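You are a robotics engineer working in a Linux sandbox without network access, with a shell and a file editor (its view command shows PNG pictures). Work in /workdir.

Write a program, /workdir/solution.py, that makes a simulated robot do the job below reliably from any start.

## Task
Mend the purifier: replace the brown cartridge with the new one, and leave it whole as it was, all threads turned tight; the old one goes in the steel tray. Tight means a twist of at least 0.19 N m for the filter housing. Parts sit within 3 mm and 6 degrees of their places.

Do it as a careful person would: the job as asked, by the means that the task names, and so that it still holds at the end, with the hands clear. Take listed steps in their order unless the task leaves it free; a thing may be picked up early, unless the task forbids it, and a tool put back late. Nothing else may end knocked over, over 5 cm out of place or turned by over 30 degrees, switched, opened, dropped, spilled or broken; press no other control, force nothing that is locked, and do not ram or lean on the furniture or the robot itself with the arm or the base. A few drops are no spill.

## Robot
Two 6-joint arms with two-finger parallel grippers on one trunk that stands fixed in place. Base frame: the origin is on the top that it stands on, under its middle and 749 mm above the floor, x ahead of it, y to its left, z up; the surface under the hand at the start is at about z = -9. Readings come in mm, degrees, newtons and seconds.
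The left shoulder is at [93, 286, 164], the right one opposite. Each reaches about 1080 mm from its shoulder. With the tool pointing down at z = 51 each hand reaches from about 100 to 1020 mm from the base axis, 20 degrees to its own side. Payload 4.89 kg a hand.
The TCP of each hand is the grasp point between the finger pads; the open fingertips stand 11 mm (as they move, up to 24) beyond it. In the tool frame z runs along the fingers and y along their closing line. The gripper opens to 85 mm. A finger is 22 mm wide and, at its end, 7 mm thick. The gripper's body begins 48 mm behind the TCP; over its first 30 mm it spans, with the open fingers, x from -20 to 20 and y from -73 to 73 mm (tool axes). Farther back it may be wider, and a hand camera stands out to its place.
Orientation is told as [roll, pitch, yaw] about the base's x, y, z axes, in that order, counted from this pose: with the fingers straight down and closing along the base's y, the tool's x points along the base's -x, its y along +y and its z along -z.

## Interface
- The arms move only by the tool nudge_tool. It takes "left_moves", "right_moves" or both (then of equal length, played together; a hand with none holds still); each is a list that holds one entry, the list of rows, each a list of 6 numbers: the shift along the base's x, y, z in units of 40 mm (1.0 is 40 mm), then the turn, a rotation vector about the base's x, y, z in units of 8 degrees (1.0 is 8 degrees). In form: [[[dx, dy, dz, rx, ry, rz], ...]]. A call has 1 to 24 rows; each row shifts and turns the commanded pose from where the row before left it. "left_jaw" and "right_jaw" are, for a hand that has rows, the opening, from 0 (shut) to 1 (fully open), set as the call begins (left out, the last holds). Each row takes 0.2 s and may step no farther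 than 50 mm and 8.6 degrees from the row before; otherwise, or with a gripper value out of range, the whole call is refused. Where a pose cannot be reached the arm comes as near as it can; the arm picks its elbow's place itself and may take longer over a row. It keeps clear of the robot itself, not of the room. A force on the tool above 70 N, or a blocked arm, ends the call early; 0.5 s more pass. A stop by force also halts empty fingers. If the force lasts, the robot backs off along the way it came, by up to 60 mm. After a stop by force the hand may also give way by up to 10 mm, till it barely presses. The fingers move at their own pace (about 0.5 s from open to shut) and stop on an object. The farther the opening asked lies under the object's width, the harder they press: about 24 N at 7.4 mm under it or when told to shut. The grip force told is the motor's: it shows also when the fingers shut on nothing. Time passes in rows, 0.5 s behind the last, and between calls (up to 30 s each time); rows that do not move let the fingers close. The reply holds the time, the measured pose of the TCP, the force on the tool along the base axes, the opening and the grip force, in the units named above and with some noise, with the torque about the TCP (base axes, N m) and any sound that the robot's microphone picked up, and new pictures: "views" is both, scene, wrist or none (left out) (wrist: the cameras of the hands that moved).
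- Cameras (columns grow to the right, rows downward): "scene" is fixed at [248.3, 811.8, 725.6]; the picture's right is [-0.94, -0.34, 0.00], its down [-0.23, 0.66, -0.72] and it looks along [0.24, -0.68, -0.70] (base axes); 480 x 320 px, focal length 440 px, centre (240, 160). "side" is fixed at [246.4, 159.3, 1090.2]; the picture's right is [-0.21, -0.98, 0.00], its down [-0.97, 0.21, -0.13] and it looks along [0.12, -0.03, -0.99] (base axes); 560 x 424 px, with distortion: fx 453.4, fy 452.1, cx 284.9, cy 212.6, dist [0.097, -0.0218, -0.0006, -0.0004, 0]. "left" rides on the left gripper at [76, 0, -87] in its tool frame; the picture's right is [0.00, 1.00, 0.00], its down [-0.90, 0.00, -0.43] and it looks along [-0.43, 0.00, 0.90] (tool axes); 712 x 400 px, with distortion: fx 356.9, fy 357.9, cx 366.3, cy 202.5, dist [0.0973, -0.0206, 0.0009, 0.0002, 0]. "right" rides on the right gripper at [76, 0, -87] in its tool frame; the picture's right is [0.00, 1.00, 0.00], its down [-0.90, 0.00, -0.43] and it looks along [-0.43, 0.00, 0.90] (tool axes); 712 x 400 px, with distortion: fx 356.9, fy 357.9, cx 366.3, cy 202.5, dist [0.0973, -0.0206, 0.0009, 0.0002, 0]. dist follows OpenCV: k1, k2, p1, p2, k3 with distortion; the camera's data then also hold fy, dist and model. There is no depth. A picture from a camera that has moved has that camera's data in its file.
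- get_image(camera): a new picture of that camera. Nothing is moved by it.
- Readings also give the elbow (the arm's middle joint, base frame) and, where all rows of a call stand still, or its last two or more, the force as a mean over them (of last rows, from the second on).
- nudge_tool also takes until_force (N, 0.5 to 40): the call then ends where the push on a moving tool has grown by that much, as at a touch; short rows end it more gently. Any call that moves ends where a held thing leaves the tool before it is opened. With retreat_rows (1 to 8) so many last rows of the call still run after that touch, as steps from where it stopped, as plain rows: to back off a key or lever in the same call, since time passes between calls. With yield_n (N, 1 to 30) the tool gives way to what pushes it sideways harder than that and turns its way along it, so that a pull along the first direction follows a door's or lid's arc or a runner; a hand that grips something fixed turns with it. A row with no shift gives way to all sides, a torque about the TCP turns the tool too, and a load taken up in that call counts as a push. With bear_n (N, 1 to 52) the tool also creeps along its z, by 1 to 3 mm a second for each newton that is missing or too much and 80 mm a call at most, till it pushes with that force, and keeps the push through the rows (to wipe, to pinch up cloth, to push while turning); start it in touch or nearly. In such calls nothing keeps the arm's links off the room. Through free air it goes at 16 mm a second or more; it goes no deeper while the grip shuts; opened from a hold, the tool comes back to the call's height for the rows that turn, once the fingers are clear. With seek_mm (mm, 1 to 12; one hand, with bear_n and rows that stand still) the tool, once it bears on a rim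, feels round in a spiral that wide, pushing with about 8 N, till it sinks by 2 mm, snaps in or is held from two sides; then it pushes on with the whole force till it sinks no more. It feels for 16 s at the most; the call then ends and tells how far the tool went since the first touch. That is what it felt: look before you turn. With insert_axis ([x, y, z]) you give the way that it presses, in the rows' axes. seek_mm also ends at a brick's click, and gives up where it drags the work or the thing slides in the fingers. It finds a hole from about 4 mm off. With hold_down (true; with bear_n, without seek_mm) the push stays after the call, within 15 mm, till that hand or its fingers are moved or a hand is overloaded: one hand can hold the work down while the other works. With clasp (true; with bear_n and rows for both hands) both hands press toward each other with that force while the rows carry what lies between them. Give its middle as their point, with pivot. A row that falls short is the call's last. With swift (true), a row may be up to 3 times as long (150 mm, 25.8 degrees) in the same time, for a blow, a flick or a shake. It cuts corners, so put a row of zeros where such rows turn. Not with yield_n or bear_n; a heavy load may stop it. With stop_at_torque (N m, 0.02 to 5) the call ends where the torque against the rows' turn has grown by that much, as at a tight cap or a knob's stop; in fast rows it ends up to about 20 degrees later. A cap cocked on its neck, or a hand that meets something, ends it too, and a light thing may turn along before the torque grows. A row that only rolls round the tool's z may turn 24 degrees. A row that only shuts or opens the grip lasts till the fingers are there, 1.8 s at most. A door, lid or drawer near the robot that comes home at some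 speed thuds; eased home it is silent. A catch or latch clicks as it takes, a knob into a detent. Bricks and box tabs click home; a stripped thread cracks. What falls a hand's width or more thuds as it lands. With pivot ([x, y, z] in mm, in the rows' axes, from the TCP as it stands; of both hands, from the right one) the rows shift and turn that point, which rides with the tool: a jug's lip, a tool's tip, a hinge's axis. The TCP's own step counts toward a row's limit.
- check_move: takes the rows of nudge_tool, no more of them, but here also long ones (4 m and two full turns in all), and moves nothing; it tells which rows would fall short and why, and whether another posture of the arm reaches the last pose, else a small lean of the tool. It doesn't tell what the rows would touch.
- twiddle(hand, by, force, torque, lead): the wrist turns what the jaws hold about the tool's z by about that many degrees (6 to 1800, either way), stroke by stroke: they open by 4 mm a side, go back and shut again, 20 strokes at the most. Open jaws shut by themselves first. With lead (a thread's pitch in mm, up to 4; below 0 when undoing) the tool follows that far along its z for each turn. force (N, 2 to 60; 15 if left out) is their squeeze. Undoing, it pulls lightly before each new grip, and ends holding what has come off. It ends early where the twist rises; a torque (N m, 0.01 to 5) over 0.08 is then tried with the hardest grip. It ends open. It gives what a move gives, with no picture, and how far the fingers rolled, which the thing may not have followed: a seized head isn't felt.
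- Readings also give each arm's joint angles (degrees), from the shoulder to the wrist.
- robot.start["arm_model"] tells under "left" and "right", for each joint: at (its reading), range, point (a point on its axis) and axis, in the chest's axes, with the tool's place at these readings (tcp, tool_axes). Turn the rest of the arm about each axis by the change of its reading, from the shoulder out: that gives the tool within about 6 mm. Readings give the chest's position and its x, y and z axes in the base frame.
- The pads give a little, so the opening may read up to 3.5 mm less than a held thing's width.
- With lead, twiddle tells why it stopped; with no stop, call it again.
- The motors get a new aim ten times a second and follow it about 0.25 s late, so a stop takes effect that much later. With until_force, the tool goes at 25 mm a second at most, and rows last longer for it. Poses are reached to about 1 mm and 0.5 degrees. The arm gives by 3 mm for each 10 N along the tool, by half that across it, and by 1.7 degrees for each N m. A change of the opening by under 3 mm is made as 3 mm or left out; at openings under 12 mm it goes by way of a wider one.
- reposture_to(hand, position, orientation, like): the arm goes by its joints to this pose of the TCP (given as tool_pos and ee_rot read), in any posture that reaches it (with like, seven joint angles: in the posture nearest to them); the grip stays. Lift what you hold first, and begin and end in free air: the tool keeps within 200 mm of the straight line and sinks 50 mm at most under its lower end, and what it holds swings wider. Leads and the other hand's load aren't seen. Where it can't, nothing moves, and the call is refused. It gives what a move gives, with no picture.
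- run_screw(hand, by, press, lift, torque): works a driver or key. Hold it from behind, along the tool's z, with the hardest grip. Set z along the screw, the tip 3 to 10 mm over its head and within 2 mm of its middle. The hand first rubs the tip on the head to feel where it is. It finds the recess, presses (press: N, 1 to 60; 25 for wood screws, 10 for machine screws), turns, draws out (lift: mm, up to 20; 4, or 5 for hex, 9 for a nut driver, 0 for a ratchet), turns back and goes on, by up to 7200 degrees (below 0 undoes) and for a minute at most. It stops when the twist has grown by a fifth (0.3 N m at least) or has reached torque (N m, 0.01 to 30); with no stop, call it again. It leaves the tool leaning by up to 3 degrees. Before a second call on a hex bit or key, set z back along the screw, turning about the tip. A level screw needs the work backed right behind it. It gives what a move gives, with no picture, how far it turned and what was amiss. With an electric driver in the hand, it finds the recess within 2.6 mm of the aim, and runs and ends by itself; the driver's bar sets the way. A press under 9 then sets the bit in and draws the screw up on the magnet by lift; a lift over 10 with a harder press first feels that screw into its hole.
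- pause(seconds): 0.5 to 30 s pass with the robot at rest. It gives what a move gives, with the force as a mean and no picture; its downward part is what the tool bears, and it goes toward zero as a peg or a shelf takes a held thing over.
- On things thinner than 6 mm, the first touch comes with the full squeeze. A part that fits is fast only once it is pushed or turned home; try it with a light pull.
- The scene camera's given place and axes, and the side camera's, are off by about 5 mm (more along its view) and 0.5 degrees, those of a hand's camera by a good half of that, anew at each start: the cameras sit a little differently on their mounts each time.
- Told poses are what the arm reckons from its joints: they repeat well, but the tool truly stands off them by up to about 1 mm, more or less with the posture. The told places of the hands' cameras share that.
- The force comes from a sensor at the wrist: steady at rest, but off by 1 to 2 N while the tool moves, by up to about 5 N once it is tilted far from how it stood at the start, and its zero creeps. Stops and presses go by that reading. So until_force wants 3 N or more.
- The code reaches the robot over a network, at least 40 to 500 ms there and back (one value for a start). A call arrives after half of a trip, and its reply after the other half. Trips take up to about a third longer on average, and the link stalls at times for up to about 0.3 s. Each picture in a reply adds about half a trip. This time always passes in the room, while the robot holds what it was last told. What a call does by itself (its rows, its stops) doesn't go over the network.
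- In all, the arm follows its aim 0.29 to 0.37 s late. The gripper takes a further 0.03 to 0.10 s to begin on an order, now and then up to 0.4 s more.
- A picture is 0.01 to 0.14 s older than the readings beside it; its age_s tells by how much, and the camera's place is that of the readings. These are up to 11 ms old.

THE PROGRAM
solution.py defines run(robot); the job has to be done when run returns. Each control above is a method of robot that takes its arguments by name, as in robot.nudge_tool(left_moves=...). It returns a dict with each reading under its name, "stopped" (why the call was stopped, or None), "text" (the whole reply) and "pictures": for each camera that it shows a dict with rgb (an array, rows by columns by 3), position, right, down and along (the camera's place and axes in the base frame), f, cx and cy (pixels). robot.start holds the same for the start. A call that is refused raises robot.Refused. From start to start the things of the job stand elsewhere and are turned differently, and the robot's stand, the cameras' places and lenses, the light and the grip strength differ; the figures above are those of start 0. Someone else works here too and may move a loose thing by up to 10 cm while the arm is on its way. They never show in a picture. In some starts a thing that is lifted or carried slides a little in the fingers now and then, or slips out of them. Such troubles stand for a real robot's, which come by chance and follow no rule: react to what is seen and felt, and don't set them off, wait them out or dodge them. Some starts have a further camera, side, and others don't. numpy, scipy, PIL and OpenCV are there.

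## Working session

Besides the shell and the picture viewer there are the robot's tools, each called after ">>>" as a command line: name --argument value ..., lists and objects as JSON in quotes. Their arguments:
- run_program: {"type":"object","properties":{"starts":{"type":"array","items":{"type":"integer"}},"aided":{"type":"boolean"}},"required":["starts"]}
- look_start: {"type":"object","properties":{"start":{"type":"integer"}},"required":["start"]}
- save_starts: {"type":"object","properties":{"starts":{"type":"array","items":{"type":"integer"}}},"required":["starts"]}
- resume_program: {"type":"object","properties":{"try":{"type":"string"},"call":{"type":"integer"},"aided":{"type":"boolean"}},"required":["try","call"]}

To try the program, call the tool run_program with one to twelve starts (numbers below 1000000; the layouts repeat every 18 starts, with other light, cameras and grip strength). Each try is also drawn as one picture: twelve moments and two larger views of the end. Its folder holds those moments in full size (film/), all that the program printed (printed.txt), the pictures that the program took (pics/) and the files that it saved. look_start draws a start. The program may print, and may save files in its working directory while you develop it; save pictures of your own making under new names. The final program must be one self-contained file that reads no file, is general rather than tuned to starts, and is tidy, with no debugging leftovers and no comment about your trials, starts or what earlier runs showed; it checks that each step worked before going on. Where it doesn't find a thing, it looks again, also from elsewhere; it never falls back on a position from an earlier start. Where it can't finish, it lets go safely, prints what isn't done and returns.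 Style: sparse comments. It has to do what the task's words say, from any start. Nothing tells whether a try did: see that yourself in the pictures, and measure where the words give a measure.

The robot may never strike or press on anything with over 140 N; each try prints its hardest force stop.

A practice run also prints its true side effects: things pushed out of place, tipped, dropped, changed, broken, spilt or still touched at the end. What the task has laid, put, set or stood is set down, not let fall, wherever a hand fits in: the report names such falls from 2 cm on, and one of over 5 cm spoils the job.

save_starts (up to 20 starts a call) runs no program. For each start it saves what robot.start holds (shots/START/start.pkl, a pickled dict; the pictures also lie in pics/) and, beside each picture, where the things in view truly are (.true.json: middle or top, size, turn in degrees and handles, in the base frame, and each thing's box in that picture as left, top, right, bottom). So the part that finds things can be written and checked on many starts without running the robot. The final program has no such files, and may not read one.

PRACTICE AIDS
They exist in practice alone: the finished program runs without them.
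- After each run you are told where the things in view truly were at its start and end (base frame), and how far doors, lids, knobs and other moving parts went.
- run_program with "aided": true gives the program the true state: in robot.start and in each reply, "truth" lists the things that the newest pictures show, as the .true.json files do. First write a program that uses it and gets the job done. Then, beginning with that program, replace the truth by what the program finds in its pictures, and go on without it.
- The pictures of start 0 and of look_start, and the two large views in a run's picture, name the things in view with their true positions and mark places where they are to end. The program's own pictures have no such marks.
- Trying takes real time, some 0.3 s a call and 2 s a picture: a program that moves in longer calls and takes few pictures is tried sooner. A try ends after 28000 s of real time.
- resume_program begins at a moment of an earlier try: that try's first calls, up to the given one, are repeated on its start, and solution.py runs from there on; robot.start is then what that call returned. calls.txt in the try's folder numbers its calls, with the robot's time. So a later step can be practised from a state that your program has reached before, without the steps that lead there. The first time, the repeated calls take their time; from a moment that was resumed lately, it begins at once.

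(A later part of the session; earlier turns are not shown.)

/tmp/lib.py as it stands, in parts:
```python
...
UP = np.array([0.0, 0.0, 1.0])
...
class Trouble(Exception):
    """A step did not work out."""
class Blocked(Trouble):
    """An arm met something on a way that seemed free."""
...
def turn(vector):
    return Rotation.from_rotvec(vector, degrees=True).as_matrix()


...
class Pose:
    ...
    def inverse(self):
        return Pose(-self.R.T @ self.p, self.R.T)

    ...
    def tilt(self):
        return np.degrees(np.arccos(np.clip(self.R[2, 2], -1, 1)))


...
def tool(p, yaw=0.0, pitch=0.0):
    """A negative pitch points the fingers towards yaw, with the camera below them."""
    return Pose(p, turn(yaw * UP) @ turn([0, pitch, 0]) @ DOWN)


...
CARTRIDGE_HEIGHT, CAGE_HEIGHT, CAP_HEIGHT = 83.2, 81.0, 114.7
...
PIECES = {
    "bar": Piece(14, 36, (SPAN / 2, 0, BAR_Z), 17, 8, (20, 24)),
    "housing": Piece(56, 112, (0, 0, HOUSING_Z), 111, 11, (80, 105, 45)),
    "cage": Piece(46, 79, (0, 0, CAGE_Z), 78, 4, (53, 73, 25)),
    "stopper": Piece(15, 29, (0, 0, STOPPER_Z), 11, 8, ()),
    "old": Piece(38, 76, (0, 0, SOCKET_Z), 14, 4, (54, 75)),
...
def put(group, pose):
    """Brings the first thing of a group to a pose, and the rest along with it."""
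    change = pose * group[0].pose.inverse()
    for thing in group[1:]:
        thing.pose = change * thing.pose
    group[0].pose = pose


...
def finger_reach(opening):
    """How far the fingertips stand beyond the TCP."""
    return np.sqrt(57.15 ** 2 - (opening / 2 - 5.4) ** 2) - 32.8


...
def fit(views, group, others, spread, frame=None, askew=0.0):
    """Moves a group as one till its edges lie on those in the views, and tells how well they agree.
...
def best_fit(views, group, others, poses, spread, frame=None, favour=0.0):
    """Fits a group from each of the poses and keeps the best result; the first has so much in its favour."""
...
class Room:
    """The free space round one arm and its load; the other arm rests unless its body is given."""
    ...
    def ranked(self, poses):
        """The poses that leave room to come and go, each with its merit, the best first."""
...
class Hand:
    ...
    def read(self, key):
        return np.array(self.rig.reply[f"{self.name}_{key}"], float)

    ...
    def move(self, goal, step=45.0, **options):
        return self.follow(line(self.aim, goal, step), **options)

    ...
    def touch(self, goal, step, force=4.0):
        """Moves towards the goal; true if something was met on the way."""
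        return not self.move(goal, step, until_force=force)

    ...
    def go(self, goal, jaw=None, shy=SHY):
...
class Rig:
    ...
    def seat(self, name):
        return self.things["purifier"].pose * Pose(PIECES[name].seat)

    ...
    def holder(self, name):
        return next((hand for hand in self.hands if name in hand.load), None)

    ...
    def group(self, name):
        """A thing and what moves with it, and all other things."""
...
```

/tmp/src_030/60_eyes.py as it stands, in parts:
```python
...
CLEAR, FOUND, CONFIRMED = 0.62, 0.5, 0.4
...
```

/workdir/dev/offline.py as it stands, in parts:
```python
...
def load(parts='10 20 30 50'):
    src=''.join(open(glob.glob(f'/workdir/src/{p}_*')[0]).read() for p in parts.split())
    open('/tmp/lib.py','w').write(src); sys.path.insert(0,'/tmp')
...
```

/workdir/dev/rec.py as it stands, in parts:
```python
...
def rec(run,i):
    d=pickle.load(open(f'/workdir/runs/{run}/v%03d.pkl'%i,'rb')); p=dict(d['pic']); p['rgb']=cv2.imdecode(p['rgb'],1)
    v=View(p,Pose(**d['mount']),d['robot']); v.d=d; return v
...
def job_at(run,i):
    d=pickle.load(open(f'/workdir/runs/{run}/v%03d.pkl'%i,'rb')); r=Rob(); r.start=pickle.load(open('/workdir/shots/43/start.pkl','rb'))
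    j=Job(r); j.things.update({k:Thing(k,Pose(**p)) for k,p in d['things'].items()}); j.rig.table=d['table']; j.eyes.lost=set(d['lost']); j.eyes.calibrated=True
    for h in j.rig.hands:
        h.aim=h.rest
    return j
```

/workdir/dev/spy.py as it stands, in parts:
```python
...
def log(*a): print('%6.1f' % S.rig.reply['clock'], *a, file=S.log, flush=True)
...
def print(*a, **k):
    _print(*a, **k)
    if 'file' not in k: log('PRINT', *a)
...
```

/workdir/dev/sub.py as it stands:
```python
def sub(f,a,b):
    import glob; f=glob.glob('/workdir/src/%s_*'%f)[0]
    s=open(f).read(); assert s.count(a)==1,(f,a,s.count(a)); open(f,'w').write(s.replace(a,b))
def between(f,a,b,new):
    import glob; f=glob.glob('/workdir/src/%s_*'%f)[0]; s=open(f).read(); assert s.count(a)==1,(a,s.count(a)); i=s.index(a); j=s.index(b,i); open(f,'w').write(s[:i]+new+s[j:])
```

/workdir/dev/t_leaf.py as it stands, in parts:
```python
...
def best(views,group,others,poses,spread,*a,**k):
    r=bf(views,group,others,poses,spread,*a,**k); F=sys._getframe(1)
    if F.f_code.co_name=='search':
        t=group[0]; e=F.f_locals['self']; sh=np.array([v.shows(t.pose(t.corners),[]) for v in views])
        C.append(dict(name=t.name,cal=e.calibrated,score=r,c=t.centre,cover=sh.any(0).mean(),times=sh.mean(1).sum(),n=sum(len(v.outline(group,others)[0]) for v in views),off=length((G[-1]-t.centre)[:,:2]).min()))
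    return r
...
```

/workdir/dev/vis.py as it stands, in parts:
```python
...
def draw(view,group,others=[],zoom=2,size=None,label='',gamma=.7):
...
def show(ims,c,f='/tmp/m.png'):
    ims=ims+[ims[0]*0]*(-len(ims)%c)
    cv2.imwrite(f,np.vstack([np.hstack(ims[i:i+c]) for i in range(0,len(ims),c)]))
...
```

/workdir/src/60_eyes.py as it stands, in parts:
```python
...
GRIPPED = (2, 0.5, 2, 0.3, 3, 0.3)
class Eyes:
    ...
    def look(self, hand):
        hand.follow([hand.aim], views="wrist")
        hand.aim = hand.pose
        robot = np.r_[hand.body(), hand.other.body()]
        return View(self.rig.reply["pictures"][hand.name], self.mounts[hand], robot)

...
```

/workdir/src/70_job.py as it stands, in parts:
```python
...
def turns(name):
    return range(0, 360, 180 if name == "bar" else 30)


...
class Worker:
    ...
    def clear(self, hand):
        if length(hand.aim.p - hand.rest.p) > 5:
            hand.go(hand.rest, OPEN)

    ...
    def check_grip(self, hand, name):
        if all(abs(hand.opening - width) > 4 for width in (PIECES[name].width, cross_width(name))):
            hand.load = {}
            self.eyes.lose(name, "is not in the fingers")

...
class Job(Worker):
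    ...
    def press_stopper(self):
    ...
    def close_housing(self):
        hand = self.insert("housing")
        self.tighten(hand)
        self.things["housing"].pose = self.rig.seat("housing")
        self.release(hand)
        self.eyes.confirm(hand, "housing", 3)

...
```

>>> run_program --starts '[5005,5007,5023,5031,5033,5041]' --aided true

```text
start 5005: the program ran to its end; ended at 627 s after 272 calls; force stops 0; side effects: none; picture: runs/056_start5005/film.png
truly, at the start (base frame, mm): purifier base middle [236.0, 114.0, 85.0], turned -90.0 degrees; new cartridge middle [298.0, 413.0, 11.0], turned 128.0 degrees; guard cage middle [235.0, 189.0, 81.0], turned -90.0 degrees; guard cage middle [236.0, 94.0, 81.0], turned -90.0 degrees; locking bar middle [236.0, 142.0, 156.0], turned -90.0 degrees; filter housing middle [235.0, 189.0, 91.0], turned -90.0 degrees; filter housing middle [236.0, 94.0, 91.0], turned -90.0 degrees; scrap top [312.0, -238.0, -4.0], turned -78.0 degrees; purifier leaflet middle [493.0, 6.0, 125.0], turned -80.0 degrees; steel tray middle [312.0, -238.0, 12.0], turned -78.0 degrees
truly, at the end (base frame, mm): purifier base middle [236.0, 114.0, 85.0], turned -90.0 degrees; new cartridge middle [235.0, 190.0, 77.0], turned -14.0 degrees; guard cage middle [235.0, 189.0, 81.0], turned -87.0 degrees; guard cage middle [236.0, 94.0, 81.0], turned -90.0 degrees; locking bar middle [236.0, 143.0, 156.0], turned -89.0 degrees; filter housing middle [235.0, 189.0, 91.0], turned -17.0 degrees; filter housing middle [236.0, 94.0, 91.0], turned -90.0 degrees; brown cartridge middle [312.0, -239.0, 38.0], turned -87.0 degrees; scrap top [312.0, -238.0, -4.0], turned -78.0 degrees
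The cartridge is replaced and the purifier is closed.

start 5007: the program ran to its end; ended at 694 s after 275 calls; force stops 0; side effects: none; picture: runs/056_start5007/film.png
truly, at the start (base frame, mm): purifier base middle [279.0, 186.0, 89.0], turned -99.0 degrees; new cartridge middle [358.0, 367.0, 15.0], turned 42.0 degrees; carbon block middle [276.0, 166.0, 81.0], turned -99.0 degrees; guard cage middle [290.0, 260.0, 85.0], turned -99.0 degrees; guard cage middle [276.0, 166.0, 85.0], turned -99.0 degrees; locking bar middle [283.0, 213.0, 160.0], turned -99.0 degrees; filter housing middle [290.0, 260.0, 95.0], turned -99.0 degrees; filter housing middle [276.0, 166.0, 95.0], turned -99.0 degrees; brown cartridge middle [290.0, 260.0, 81.0], turned -99.0 degrees; scrap top [398.0, -145.0, 0.0], turned -119.0 degrees; steel tray middle [398.0, -145.0, 16.0], turned -119.0 degrees; peg stand middle [286.0, 474.0, 9.0], turned -108.0 degrees
truly, at the end (base frame, mm): purifier base middle [279.0, 186.0, 89.0], turned -99.0 degrees; new cartridge middle [290.0, 260.0, 81.0], turned 66.0 degrees; carbon block middle [276.0, 166.0, 81.0], turned -99.0 degrees; guard cage middle [291.0, 261.0, 85.0], turned -98.0 degrees; guard cage middle [276.0, 166.0, 85.0], turned -99.0 degrees; locking bar middle [283.0, 214.0, 160.0], turned -99.0 degrees; filter housing middle [290.0, 260.0, 95.0], turned 17.0 degrees; filter housing middle [276.0, 166.0, 95.0], turned -99.0 degrees; brown cartridge middle [397.0, -146.0, 42.0], turned -89.0 degrees; scrap top [398.0, -145.0, 0.0], turned -119.0 degrees; purifier leaflet middle [569.0, 184.0, 129.0], turned -79.0 degrees; peg stand middle [286.0, 474.0, 9.0], turned -108.0 degrees
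The cartridge is replaced and the purifier is closed.

start 5023: the program ran to its end; ended at 1485 s after 603 calls; force stops 0; side effects: none; picture: runs/056_start5023/film.png
truly, at the start (base frame, mm): purifier base middle [236.0, 114.0, 85.0], turned -90.0 degrees; new cartridge middle [298.0, 413.0, 11.0], turned 128.0 degrees; carbon block middle [236.0, 94.0, 78.0], turned -90.0 degrees; guard cage middle [235.0, 189.0, 82.0], turned -90.0 degrees; guard cage middle [236.0, 94.0, 82.0], turned -90.0 degrees; locking bar middle [236.0, 142.0, 156.0], turned -90.0 degrees; filter housing middle [235.0, 189.0, 91.0], turned -90.0 degrees; filter housing middle [236.0, 94.0, 91.0], turned -90.0 degrees; brown cartridge middle [235.0, 189.0, 78.0], turned -90.0 degrees; scrap top [312.0, -238.0, -3.0], turned -78.0 degrees; purifier leaflet middle [493.0, 6.0, 125.0], turned -80.0 degrees
truly, at the end (base frame, mm): purifier base middle [236.0, 114.0, 85.0], turned -89.0 degrees; new cartridge middle [452.0, 270.0, 34.0], turned -15.0 degrees; carbon block middle [236.0, 94.0, 78.0], turned -89.0 degrees; guard cage middle [233.0, 189.0, 82.0], turned -86.0 degrees; bore stopper middle [232.0, 191.0, 127.0], turned -80.0 degrees; guard cage middle [236.0, 94.0, 82.0], turned -89.0 degrees; locking bar middle [371.0, -32.0, 9.0], turned -90.0 degrees; filter housing middle [372.0, 441.0, 59.0], turned 20.0 degrees; filter housing middle [236.0, 94.0, 91.0], turned -89.0 degrees; brown cartridge middle [234.0, 189.0, 78.0], turned -88.0 degrees; scrap top [312.0, -238.0, -3.0], turned -78.0 degrees
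Trying to draw the stopper: the stopper did not come out
Trying to draw the stopper: the stopper is not in the fingers
Trying to draw the stopper: the stopper is not in the fingers
Trying to draw the stopper: the stopper is not in the fingers
Trying to draw the stopper: the stopper is not in the fingers
Trying to draw the stopper: the stopper is not in the fingers
Trying to draw the stopper: the stopper is not in the fingers
Trying to draw the stopper: the stopper is not in the fingers
Trying to draw the stopper: the stopper is not in the fingers
Trying to draw the stopper: the stopper is not in the fingers
Not done: draw the stopper, take the cage off, put the brown cartridge in the tray, put the new cartridge in, put the cage back, press the stopper home, screw the housing tight, put the locking bar back, take the hands away

start 5031: the program ran to its end; ended at 749 s after 310 calls; force stops 0; side effects: none; picture: runs/056_start5031/film.png
truly, at the start (base frame, mm): purifier base middle [214.0, 94.0, 86.0], turned -127.0 degrees; new cartridge middle [259.0, 297.0, 13.0], turned -58.0 degrees; carbon block middle [202.0, 78.0, 79.0], turned -127.0 degrees; guard cage middle [259.0, 155.0, 83.0], turned -127.0 degrees; guard cage middle [202.0, 78.0, 83.0], turned -127.0 degrees; locking bar middle [230.0, 117.0, 157.0], turned -127.0 degrees; filter housing middle [259.0, 155.0, 92.0], turned -127.0 degrees; filter housing middle [202.0, 78.0, 92.0], turned -127.0 degrees; brown cartridge middle [259.0, 155.0, 79.0], turned -127.0 degrees; scrap top [301.0, -197.0, -2.0], turned -76.0 degrees; purifier leaflet middle [540.0, 176.0, 126.0], turned -83.0 degrees; steel tray middle [301.0, -197.0, 14.0], turned -76.0 degrees; peg stand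 middle [334.0, 397.0, 7.0], turned -86.0 degrees
truly, at the end (base frame, mm): purifier base middle [214.0, 95.0, 86.0], turned -126.0 degrees; new cartridge middle [258.0, 156.0, 79.0], turned -21.0 degrees; carbon block middle [202.0, 79.0, 79.0], turned -127.0 degrees; guard cage middle [259.0, 156.0, 83.0], turned -127.0 degrees; guard cage middle [202.0, 79.0, 83.0], turned -127.0 degrees; locking bar middle [230.0, 116.0, 157.0], turned -126.0 degrees; filter housing middle [258.0, 155.0, 92.0], turned -43.0 degrees; filter housing middle [202.0, 79.0, 92.0], turned -126.0 degrees; brown cartridge middle [301.0, -198.0, 39.0], turned -89.0 degrees; scrap top [301.0, -197.0, -2.0], turned -76.0 degrees; purifier leaflet middle [541.0, 175.0, 126.0], turned -83.0 degrees; peg stand middle [334.0, 397.0, 7.0], turned -86.0 degrees
Trying to stand the new cartridge up: stopped in row 3 (left hand): the arm was blocked; the commanded pose is now the measured one
The cartridge is replaced and the purifier is closed.

start 5033: the simulator could not run this start; take another

start 5041: the program ran to its end; ended at 496 s after 152 calls; force stops 1, the hardest at 139 N; side effects: wf scrap was pushed out of place; picture: runs/056_start5041/film.png
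truly, at the start (base frame, mm): purifier base middle [236.0, 114.0, 90.0], turned -90.0 degrees; new cartridge middle [298.0, 413.0, 15.0], turned 128.0 degrees; carbon block middle [236.0, 94.0, 82.0], turned -90.0 degrees; guard cage middle [235.0, 189.0, 86.0], turned -90.0 degrees; guard cage middle [236.0, 94.0, 86.0], turned -90.0 degrees; locking bar middle [236.0, 142.0, 161.0], turned -90.0 degrees; filter housing middle [235.0, 189.0, 95.0], turned -90.0 degrees; filter housing middle [236.0, 94.0, 95.0], turned -90.0 degrees; brown cartridge middle [235.0, 189.0, 82.0], turned -90.0 degrees; scrap top [312.0, -238.0, 1.0], turned -78.0 degrees; purifier leaflet middle [493.0, 6.0, 130.0], turned -80.0 degrees
truly, at the end (base frame, mm): purifier base middle [236.0, 114.0, 90.0], turned -90.0 degrees; new cartridge middle [335.0, 54.0, 16.0], turned -35.0 degrees; carbon block middle [236.0, 94.0, 82.0], turned -90.0 degrees; guard cage middle [235.0, 189.0, 86.0], turned -90.0 degrees; guard cage middle [236.0, 94.0, 86.0], turned -90.0 degrees; bore stopper middle [236.0, 94.0, 128.0], turned -90.0 degrees; locking bar middle [236.0, 142.0, 161.0], turned -90.0 degrees; filter housing middle [235.0, 189.0, 95.0], turned -90.0 degrees; filter housing middle [236.0, 94.0, 95.0], turned -90.0 degrees; brown cartridge middle [235.0, 189.0, 82.0], turned -90.0 degrees; scrap top [211.0, -336.0, 1.0], turned -44.0 degrees; purifier leaflet middle [399.0, -274.0, 130.0], turned -44.0 degrees
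Trying to stand the new cartridge up: stopped in row 11 (left hand): the held thing left the tool; the commanded pose is now the measured one
Trying to stand the new cartridge up: the new did not meet the ground where it should
Trying to stand the new cartridge up: the new did not meet the ground where it should
Trying to stand the new cartridge up: the new did not meet the ground where it should
Trying to stand the new cartridge up: the new did not meet the ground where it should
Trying to stand the new cartridge up: the new did not meet the ground where it should
Trying to stand the new cartridge up: the new did not meet the ground where it should
Trying to stand the new cartridge up: stopped in row 11 (left hand): the force on the tool passed its limit at 139 N (the readings are from after the stop); the commanded pose is now the measured one
Trying to stand the new cartridge up: the new did not meet the ground where it should
Trying to stand the new cartridge up: the new did not meet the ground where it should
Not done: stand the new cartridge up, take the locking bar off, unscrew the housing, draw the stopper, take the cage off, put the brown cartridge in the tray, put the new cartridge in, put the cage back, press the stopper home, screw the housing tight, put the locking bar back, take the hands away
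```

```bash
cd /workdir; sed -n '/STEP draw the stopper/,$p' runs/056_start5023/log.txt | head -32 | cut -c1-200; echo; sed -n '/WRONG/,$p' runs/056_start5041/log.txt | head -36 | cut -c1-170; grep -n -A2 '"stopper"' src/20_things.py
```

```text
 279.0 STEP draw the stopper
 291.8  confirm v21 l cage 0.62 [-0.4  0.2  0.3] err [-0.1  1.9 -1.3] 
 298.2   close cage 45.2 28.2 [ 1.2 -0.3  1.3] 
 310.4  confirm v22 r cage 0.79 [-0.1 -1.2 -0. ] err [-0.3  0.7 -1.3] 
 316.8   close stopper 14.8 27.7 [ 0.8 -0.6  0.8] 
 320.3   TEXT stopped in row 11 (right hand): the held thing left the tool; the commanded pose is now the measured one
 320.3 PRINT Trying to draw the stopper: the stopper did not come out
 357.2  confirm v23 l cage 0.55 [0.4 1.4 0. ] err [ 0.1  2.1 -1.3] 
 363.7   close cage 45.2 27.8 [ 1.2 -0.7  0.6] 
 376.0  confirm v24 r cage 0.62 [-0.4 -1.6 -0. ] err [-0.3  0.5 -1.3] 
 382.5   close stopper 24.0 27.3 [ 2.1 -2.7  2.4] FAIL
 382.5 PRINT Trying to draw the stopper: the stopper is not in the fingers
 445.5  search cage 0.69 [234.6 191.   39.5] tilt 0 err [-0.4  2.  -2. ]  12s
 475.7  confirm v37 l cage 0.56 [ 0.1 -0.6  0.6] err [-0.3  1.5 -1.3] 
 482.2   close cage 45.2 27.7 [ 1.2 -0.7  0.9] 
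 494.5  confirm v38 r cage 0.63 [-0.5 -0.8 -0. ] err [ 0.3  0.7 -1.3] 
 501.0   close stopper 24.0 28.3 [ 2.  -2.7  0.8] FAIL
 501.0 PRINT Trying to draw the stopper: the stopper is not in the fingers
 563.9  search cage 0.70 [234.4 191.   39.7] tilt 0 err [ 0.4  2.  -1.8]  11s
 593.5  confirm v51 l cage 0.58 [-0.2 -0.8  0.5] err [ 0.2  1.3 -1.2] 
 600.0   close cage 45.2 27.6 [ 0.6 -0.8  1.2] 
 612.3  confirm v52 r cage 0.66 [-0.  -0.5 -0. ] err [-0.8  0.7 -1.3] 
 618.8   close stopper 24.0 27.9 [ 2.2 -2.1  1.5] FAIL
 618.8 PRINT Trying to draw the stopper: the stopper is not in the fingers
 701.7  search cage 0.66 [234.3 191.4  40.2] tilt 0 err [ 0.3  2.4 -1.3]  15s
 735.8  confirm v71 l cage 0.59 [-0.3 -0.8 -0.1] err [ 0.   1.6 -1.4] 
 742.3   close cage 44.8 27.7 [ 0.7 -0.3  0.5] 
 754.7  confirm v72 r cage 0.66 [ 0.4 -1.2 -0. ] err [-0.6  1.4 -1.4] 
 761.4   close stopper 24.0 27.5 [ 2.2 -1.7 -0.5] FAIL
 761.4 PRINT Trying to draw the stopper: the stopper is not in the fingers
 844.4  search cage 0.67 [234.4 191.   39.9] tilt 0 err [ 0.4  2.  -1.6]  14s
 877.1  confirm v91 l cage 0.57 [-0.3 -0.7  0.3] err [ 0.1  1.3 -1.3] 

  65.4 WRONG LEAFLET
  65.4 STEP stand the new cartridge up
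 111.1  confirm v9 l new 0.85 [ 0.1  0.5 -0.1] err [0.6 0.7 1.7] 
 117.3  confirm v10 l new 0.75 [ 0.1 -0.4 -0.1] err [0.9 0.1 1.6] 
 119.9   close new 36.7 42.4 [ 0.8 -0.4 -0.1] 
 126.7   TEXT stopped in row 11 (left hand): the held thing left the tool; the commanded pose is now the measured one
 126.7  set_down l new [450.  270.   -1.7] tilt 0 FAIL
 126.7 PRINT Trying to stand the new cartridge up: stopped in row 11 (left hand): the held thing left the tool; the commanded pose is now the measured one
 150.2  search new 0.86 [372.2 271.2  16.9] tilt 90 err [0.7 0.  0.9]  17s
 181.6  confirm v17 l new 0.85 [-0.2  0.8 -0.1] err [0.5 0.5 0.7] 
 187.8  confirm v18 l new 0.77 [ 0.3  0.  -0.1] err [0.8 0.4 0.6] 
 190.5   close new 37.4 42.7 [ 0.9 -0.9 -1.2] 
 200.1  held v19 new 0.70 [38.2 -0.3 52. ] [-41.2   0.2] open 37.4 err [ 0.6 -0.2  0.7] 0.9s
 204.2   touch set_down [-0.2  0.3 14.1] [0.1 0.5 3.2] True
 204.2  set_down l new [490.  280.   -1.7] tilt 0 FAIL
 204.2 PRINT Trying to stand the new cartridge up: the new did not meet the ground where it should
 214.9  held v20 new 0.07 [38.3 -0.2 52.1] [-41.2   0.2] open 36.7 err [  0.6 -14.3 -21.1] 1.0s
 227.9  set_down l new [340.  440.   -1.7] tilt 0 FAIL
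 227.9 PRINT Trying to stand the new cartridge up: the new did not meet the ground where it should
 239.7  held v21 new 0.07 [38.2 -0.2 51.5] [-41.4   0.2] open 36.7 err [ -6.7  11.5 -21.6] 0.9s
 252.7  set_down l new [460.  360.   -1.7] tilt 0 FAIL
 252.7 PRINT Trying to stand the new cartridge up: the new did not meet the ground where it should
 258.1  held v22 new 0.21 [35.  -0.5 53.3] [-39.8   0.2] open 36.7 err [  5.5  10.  -20.8] 0.9s
 271.1  set_down l new [350.  -70.   -1.7] tilt 0 FAIL
 271.1 PRINT Trying to stand the new cartridge up: the new did not meet the ground where it should
 276.1  held v23 new 0.41 [40.3 -0.3 64.1] [-39.6   0.2] open 36.7 err [  7.7  -4.8 -31.9] 1.0s
 288.7  set_down l new [130.  -80.   -1.7] tilt 0 FAIL
 288.7 PRINT Trying to stand the new cartridge up: the new did not meet the ground where it should
 306.4  held v24 new 0.43 [35.5 -0.4 69.3] [-39.6   0.2] open 36.7 err [  2.4  -0.4 -29.3] 1.1s
 319.5  set_down l new [120.  160.   -1.7] tilt 0 FAIL
 319.5 PRINT Trying to stand the new cartridge up: the new did not meet the ground where it should
 334.2   FORCE STOP stops so far: 1, the hardest at 139 N stopped in row 11 (left hand): the force on the tool passed its limit at 139 N (the readings are from after the 
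left_tool_pos: [243.0, -100.7, 233.5]
left_ee_rot: [0.4, -42.6, -179.8]
left_wrist_force: [0.2, -0.8, -1.8]
left_wrist_torque: [0.11, 0.15, -0.11]
74:    "stopper": [Part(15, 0, 3, "lh", "orange"), Part(7.5, 3, 13, "hs", "orange")],
75-    "old": cartridge_parts("brown"),
76-    "new": cartridge_parts("white"),
--
93:    "stopper": Piece(15, 29, (0, 0, STOPPER_Z), 11, 8, ()),
94-    "old": Piece(38, 76, (0, 0, SOCKET_Z), 14, 4, (54, 75)),
95-    "new": Piece(38, 76, (0, 0, SOCKET_Z), 14, 4, (54, 75)),
```

View /workdir/runs/056_start5023/film.png

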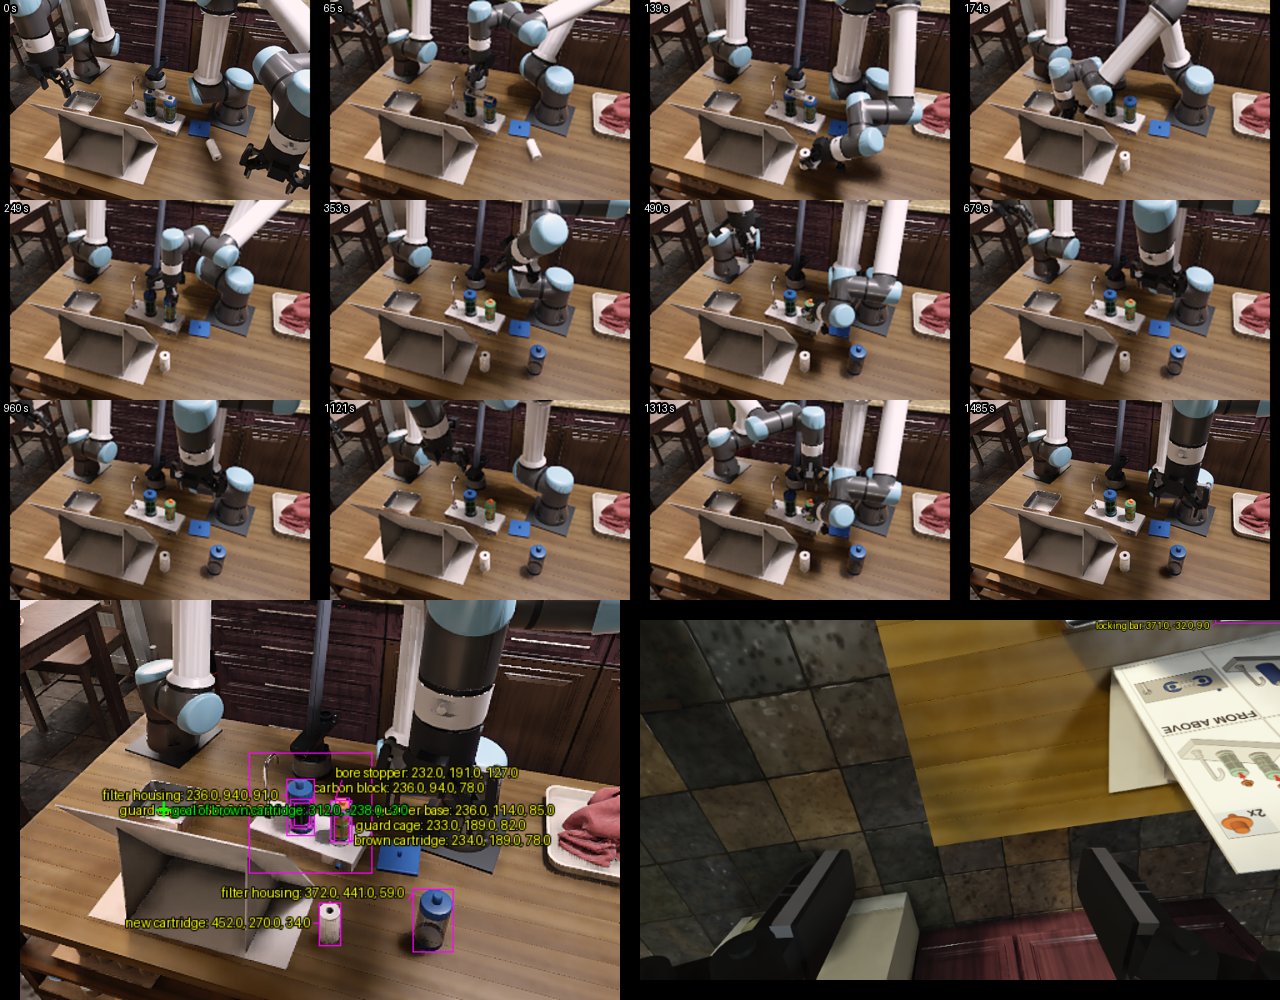

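```bash
cd /workdir && grep -l -E "did not meet the ground|stopper" runs/0{41,42,46,51,52,53,54,55}_*/printed.txt; for f in runs/05[2346]_*/log.txt; do grep -h "touch press_stopper" $f | sed 's/.*press_stopper \[//; s/\].*//' | awk '{printf "%s%s",(NR==1?$3-8:"/" $3-20),""} END{printf "  "}'; done; echo; cd dev; cat > t_tmp.py <<'E'
from rec import *
ims=[]
for run,i,n in (('056_start5023',22,'cage'),('056_start5023',23,'cage'),('056_start5023',24,'cage'),('056_start5041',19,'new'),('056_start5041',20,'new'),('056_start5041',23,'new')):
    v=rec(run,i); j=job_at(run,i); g,o=j.rig.group(n); ims.append(draw(v,g,o,size=(420,360),label=str(i)) if n=='cage' else cv2.resize(draw(v,g,o,zoom=1)[:,130:597],(420,360)))
    print(i,[(t['centre'],t['tilt']) for t in v.d['truth'] if t['name']==('bore stopper' if n=='cage' else 'new cartridge')])
show(ims,3)
E
python3 t_tmp.py
```

```text
runs/041_start1010/printed.txt
runs/041_start1018/printed.txt
runs/051_start3007/printed.txt
runs/052_start4005/printed.txt
runs/055_start5005/printed.txt
5.3/-1.3  4.6/-0.3  5/-0.5  4.8/-0.3  5.1/-1.2  5/0    4.8/-1.1  4.4/-0.9  4.4/-0.6  4.1/-1  5.8/-0.1  4.6/-0.3  4.1/-1  3.6/-1.2  3.9/-1  4.7/-1.2  5.5/-0.5  4.5/-0.6  5.6/-1.2  6/-0.3  5.3/-1.1  4.1/-0.8  5.9/-0.2  4/-0.9  4/-0.8  4.7/-0.9  4.5/-1.5  4.6/-1.3  4/-0.8    4.1/-0.8      
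22 [([235.0, 189.0, 123.0], 0)]
23 [([234.0, 190.0, 128.0], 8)]
24 [([234.0, 190.0, 128.0], 8)]
19 [([490.0, 279.0, 89.0], 0)]
20 [([340.0, 454.0, 111.0], 124)]
23 [([120.0, -74.0, 110.0], 132)]
```

View /tmp/m.png

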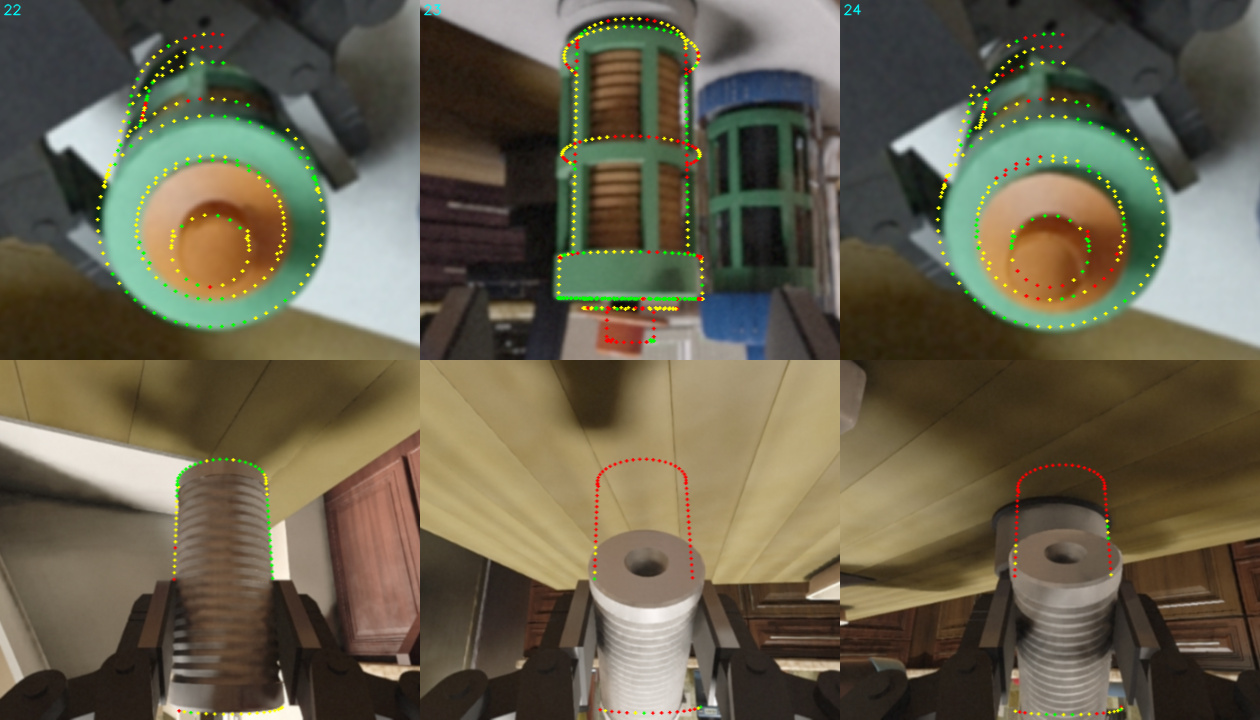

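```bash
cd /workdir/dev && grep -c feel_stopper ../src/70_job.py; python3 - <<'E'
from sub import sub,between
between(70,'    def press_stopper(','    def close_housing(','''    def press_stopper(self):
        hand, home = self.feel_stopper()
        for force in (25, 33, 40):
            hand.touch(home + -20 * UP, 1, force=force)
            height = hand.pose.p[2] - home.p[2]
            if height < 2:
                break
        hand.move(home + 50 * UP)
        if abs(height) > 2.5:
            raise Trouble("the stopper does not go home")
        self.things["stopper"].pose = self.rig.seat("stopper")

''')
sub(70,'''    def draw_stopper(self):
''','''    def feel_stopper(self):
        """Sets shut fingertips on the stopper; gives the hand, and its pose if the stopper were home."""
        top = self.things["cage"].pose((CAGE_HEIGHT + 13 + finger_reach(0)) * UP)
        for hand in self.rig.hands:
            for _, home in Room(hand, 0, PIECES).ranked([tool(top, yaw) for yaw in turns("stopper")])[:1]:
                self.clear(hand.other)
                hand.go(home + 30 * UP, 0)
                if not hand.touch(home + 11 * UP, 3):
                    hand.touch(home + -8 * UP, 0.6)
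                return hand, home
        raise Trouble("no hand has room at the stopper")

    def stopper_rise(self):
        """How far an earlier pull has left the stopper standing out."""
        if not self.pulled:
            return 0.0
        hand, home = self.feel_stopper()
        rise = max(hand.pose.p[2] - home.p[2], 0.0)
        hand.move(home + 50 * UP)
        return rise

    def draw_stopper(self):
''')
sub(70,'''        puller = holder.other
        self.clear(puller)
''','''        puller, rise = holder.other, self.stopper_rise()
        self.clear(puller)
''')
sub(70,'''pull, watch="cage", shy=0)
        low = puller.aim
''','''pull + rise * UP, watch="cage", shy=0)
        low, self.pulled = puller.aim + -rise * UP, True
''')
sub(70,'raise Trouble("the stopper did not come out")','raise Trouble("the stopper did not stay in the fingers")')
sub(70,'self.reserved, self.loosened = np.zeros((0, 4)), False','self.reserved, self.loosened, self.pulled = np.zeros((0, 4)), False, False')
sub(70,'''        hand.move(goal + (hand.aim.p - goal.p) * UP)
        if hand.touch(goal + 18 * UP, 5) or not hand.touch(goal + -15 * UP, 1):
            self.check_grip(hand, name)
            self.reserved = np.r_[self.reserved, [np.r_[place(100 * UP), 0]]]
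            raise Trouble(f''','''        above = goal + (hand.aim.p - goal.p) * UP
        hand.move(above)
        if hand.touch(goal + 18 * UP, 5) or not hand.touch(goal + -15 * UP, 1):
            self.check_grip(hand, name)
            self.rig.barred.append(np.r_[place(100 * UP), 0])
            hand.move(above, 10)
            raise Blocked(f''')
between(60,'''        slid = [hand.pose''','''        return view''','''        slid = [hand.pose * Pose((x, 0, z), turn([0, angle, 0])) * before
                for x, z, angle in product((-4, 0, 4), (-4, 0, 4, 8, 12), range(-15, 16, 5))]
        swung = [hand.pose * Pose(15 * UP, turn([0, angle, 0])) * Pose(-15 * UP) * before
                 for angle in range(-70, 71, 5)]
        if fit([view], group, others, GRIPPED, hand.pose) < 0.8:
            pose = group[0].pose
            if best_fit([view], group, others, [pose] + slid + swung, GRIPPED, hand.pose, 0.08) < CONFIRMED:
                put(group, pose)
        hand.load = {thing.name: hand.pose.inverse() * thing.pose for thing in group}
        if (before.inverse() * hand.load[name]).tilt() > 22:
            raise Trouble(f"the {name} has swung round in the fingers")
''')
sub(60,'view, (group, others) = self.look(hand), self.rig.group(name)','view, before, (group, others) = self.look(hand), hand.load[name], self.rig.group(name)')
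E
tail -20 ../src/60_eyes.py; cat > t_swung.py <<'E'
from rec import *
R={}
for f in sorted(glob.glob('/workdir/runs/05[2346]_*/log.txt')):
    run=f.split('/')[-2]
    for i,n,s in re.findall(r'held v(\d+) (\w+) ([\d.]+)',open(f).read()):
        v=rec(run,int(i)); j=job_at(run,int(i)); H=Pose(**v.d['pose']); h=j.rig.left if v.d['hand']=='left' else j.rig.right
        b=H.inverse()*j.things[n].pose; g,o=j.rig.group(n); best=(0,0)
        for a in range(-70,71,5):
            if abs(a)<20: continue
            sc=best_fit([v],g,o,[H*Pose(15*UP,turn([0,a,0]))*Pose(-15*UP)*b],GRIPPED,H); t=(b.inverse()*H.inverse()*g[0].pose).tilt()
            if t>22: best=max(best,(sc,t))
        R.setdefault(n,[]).append((round(float(s)-float(best[0]),2),run[9:],int(i),float(s),round(float(best[0]),2),round(best[1])))
for n,r in R.items(): print(n,len(r),sorted(r)[:9 if n=='new' else 4])
E
timeout 560 python3 t_swung.py
```

```text
0
    def confirm(self, hand, name, reach, view=None):
        if not self.trace([view or self.look(hand)], name, reach, CONFIRMED):
            hand.failed.append(hand.aim)
            self.lose(name, "is not where it was")

    def held(self, hand, name):
        """Measures how a piece sits in the fingers, and gives the view."""
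        view, before, (group, others) = self.look(hand), hand.load[name], self.rig.group(name)
        slid = [hand.pose * Pose((x, 0, z), turn([0, angle, 0])) * before
                for x, z, angle in product((-4, 0, 4), (-4, 0, 4, 8, 12), range(-15, 16, 5))]
        swung = [hand.pose * Pose(15 * UP, turn([0, angle, 0])) * Pose(-15 * UP) * before
                 for angle in range(-70, 71, 5)]
        if fit([view], group, others, GRIPPED, hand.pose) < 0.8:
            pose = group[0].pose
            if best_fit([view], group, others, [pose] + slid + swung, GRIPPED, hand.pose, 0.08) < CONFIRMED:
                put(group, pose)
        hand.load = {thing.name: hand.pose.inverse() * thing.pose for thing in group}
        if (before.inverse() * hand.load[name]).tilt() > 22:
            raise Trouble(f"the {name} has swung round in the fingers")
        return view
new 68 [(-0.28, '5041', 20, 0.07, 0.35, 70), (-0.24, '5041', 21, 0.07, 0.31, 64), (-0.24, '5041', 22, 0.21, 0.45, 31), (-0.06, '4006', 31, 0.5, 0.56, 23), (-0.05, '5041', 42, 0.28, 0.33, 73), (-0.02, '5041', 40, 0.3, 0.32, 39), (-0.02, '5041', 41, 0.28, 0.3, 37), (0.0, '4001', 36, 0.62, 0.62, 30), (0.04, '5041', 24, 0.43, 0.39, 64)]
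bar 119 [(0.14, '4026', 55, 0.53, 0.39, 64), (0.23, '4027', 59, 0.73, 0.5, 49), (0.24, '3997', 74, 0.73, 0.49, 25), (0.25, '4027', 58, 0.73, 0.48, 35)]
housing 85 [(0.06, '4009', 15, 0.81, 0.75, 24), (0.06, '4020', 55, 0.75, 0.69, 24), (0.06, '4028', 19, 0.77, 0.71, 25), (0.06, '5031', 48, 0.8, 0.74, 24)]
cage 61 [(0.16, '4015', 51, 0.7, 0.54, 24), (0.23, '5005', 37, 0.69, 0.46, 22), (0.26, '4001', 28, 0.69, 0.43, 23), (0.26, '4017', 48, 0.73, 0.47, 26)]
old 31 [(0.11, '4017', 39, 0.61, 0.5, 22), (0.12, '4002', 38, 0.65, 0.53, 41), (0.19, '4020', 29, 0.82, 0.63, 50), (0.22, '4017', 38, 0.59, 0.37, 39)]
```

```bash
cd /workdir && ls && ls src dev && cat build.sh && grep -n "def held" -A70 src/60_eyes.py
```

```text
__pycache__
build.sh
dev
pics
runs
shots
solution.py
src
start0
dev:
70_job_old.txt
audit.py
base.py
collect.py
faults.py
faults2.py
faults3.py
faults4.py
faults5.py
mont.py
news.py
offline.py
plan1.txt
rec.py
resume.py
solution_046.py
solution_051.py
solution_055.py
spy.py
sub.py
t_3007.py
t_4005.py
t_4017.py
t_4026.py
t_5005.py
t_b.py
t_c.py
t_chk.py
t_col.py
t_drop.py
t_f.py
t_f2.py
t_f3.py
t_f4.py
t_fake.py
t_g.py
t_h.py
t_leaf.py
t_leaf2.py
t_leaf3.py
t_leaf4.py
t_leaf5.py
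t_leaf6.py
t_leaf7.py
t_map.py
t_margin.py
t_mc.py
t_moved.py
t_o.py
t_p.py
t_plan.py
t_plan2.py
t_plate.py
t_replay.py
t_s.py
t_search.py
t_side.py
t_swung.py
t_tmp.py
t_why.py
truth_eyes.py
vis.py
why.py

src:
10_geometry.py
20_things.py
30_arm.py
40_vision.py
50_rig.py
60_eyes.py
70_job.py
#!/bin/bash
cd /workdir; cat src/*.py > solution.py; [ "$1" = final ] || cat dev/spy.py >> solution.py; python3 -m py_compile solution.py && wc -l solution.py
188:    def held(self, hand, name):
189-        """Measures how a piece sits in the fingers, and gives the view."""
190-        view, before, (group, others) = self.look(hand), hand.load[name], self.rig.group(name)
191-        slid = [hand.pose * Pose((x, 0, z), turn([0, angle, 0])) * before
192-                for x, z, angle in product((-4, 0, 4), (-4, 0, 4, 8, 12), range(-15, 16, 5))]
193-        swung = [hand.pose * Pose(15 * UP, turn([0, angle, 0])) * Pose(-15 * UP) * before
194-                 for angle in range(-70, 71, 5)]
195-        if fit([view], group, others, GRIPPED, hand.pose) < 0.8:
196-            pose = group[0].pose
197-            if best_fit([view], group, others, [pose] + slid + swung, GRIPPED, hand.pose, 0.08) < CONFIRMED:
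198-                put(group, pose)
199-        hand.load = {thing.name: hand.pose.inverse() * thing.pose for thing in group}
200-        if (before.inverse() * hand.load[name]).tilt() > 22:
201-            raise Trouble(f"the {name} has swung round in the fingers")
202-        return view
```

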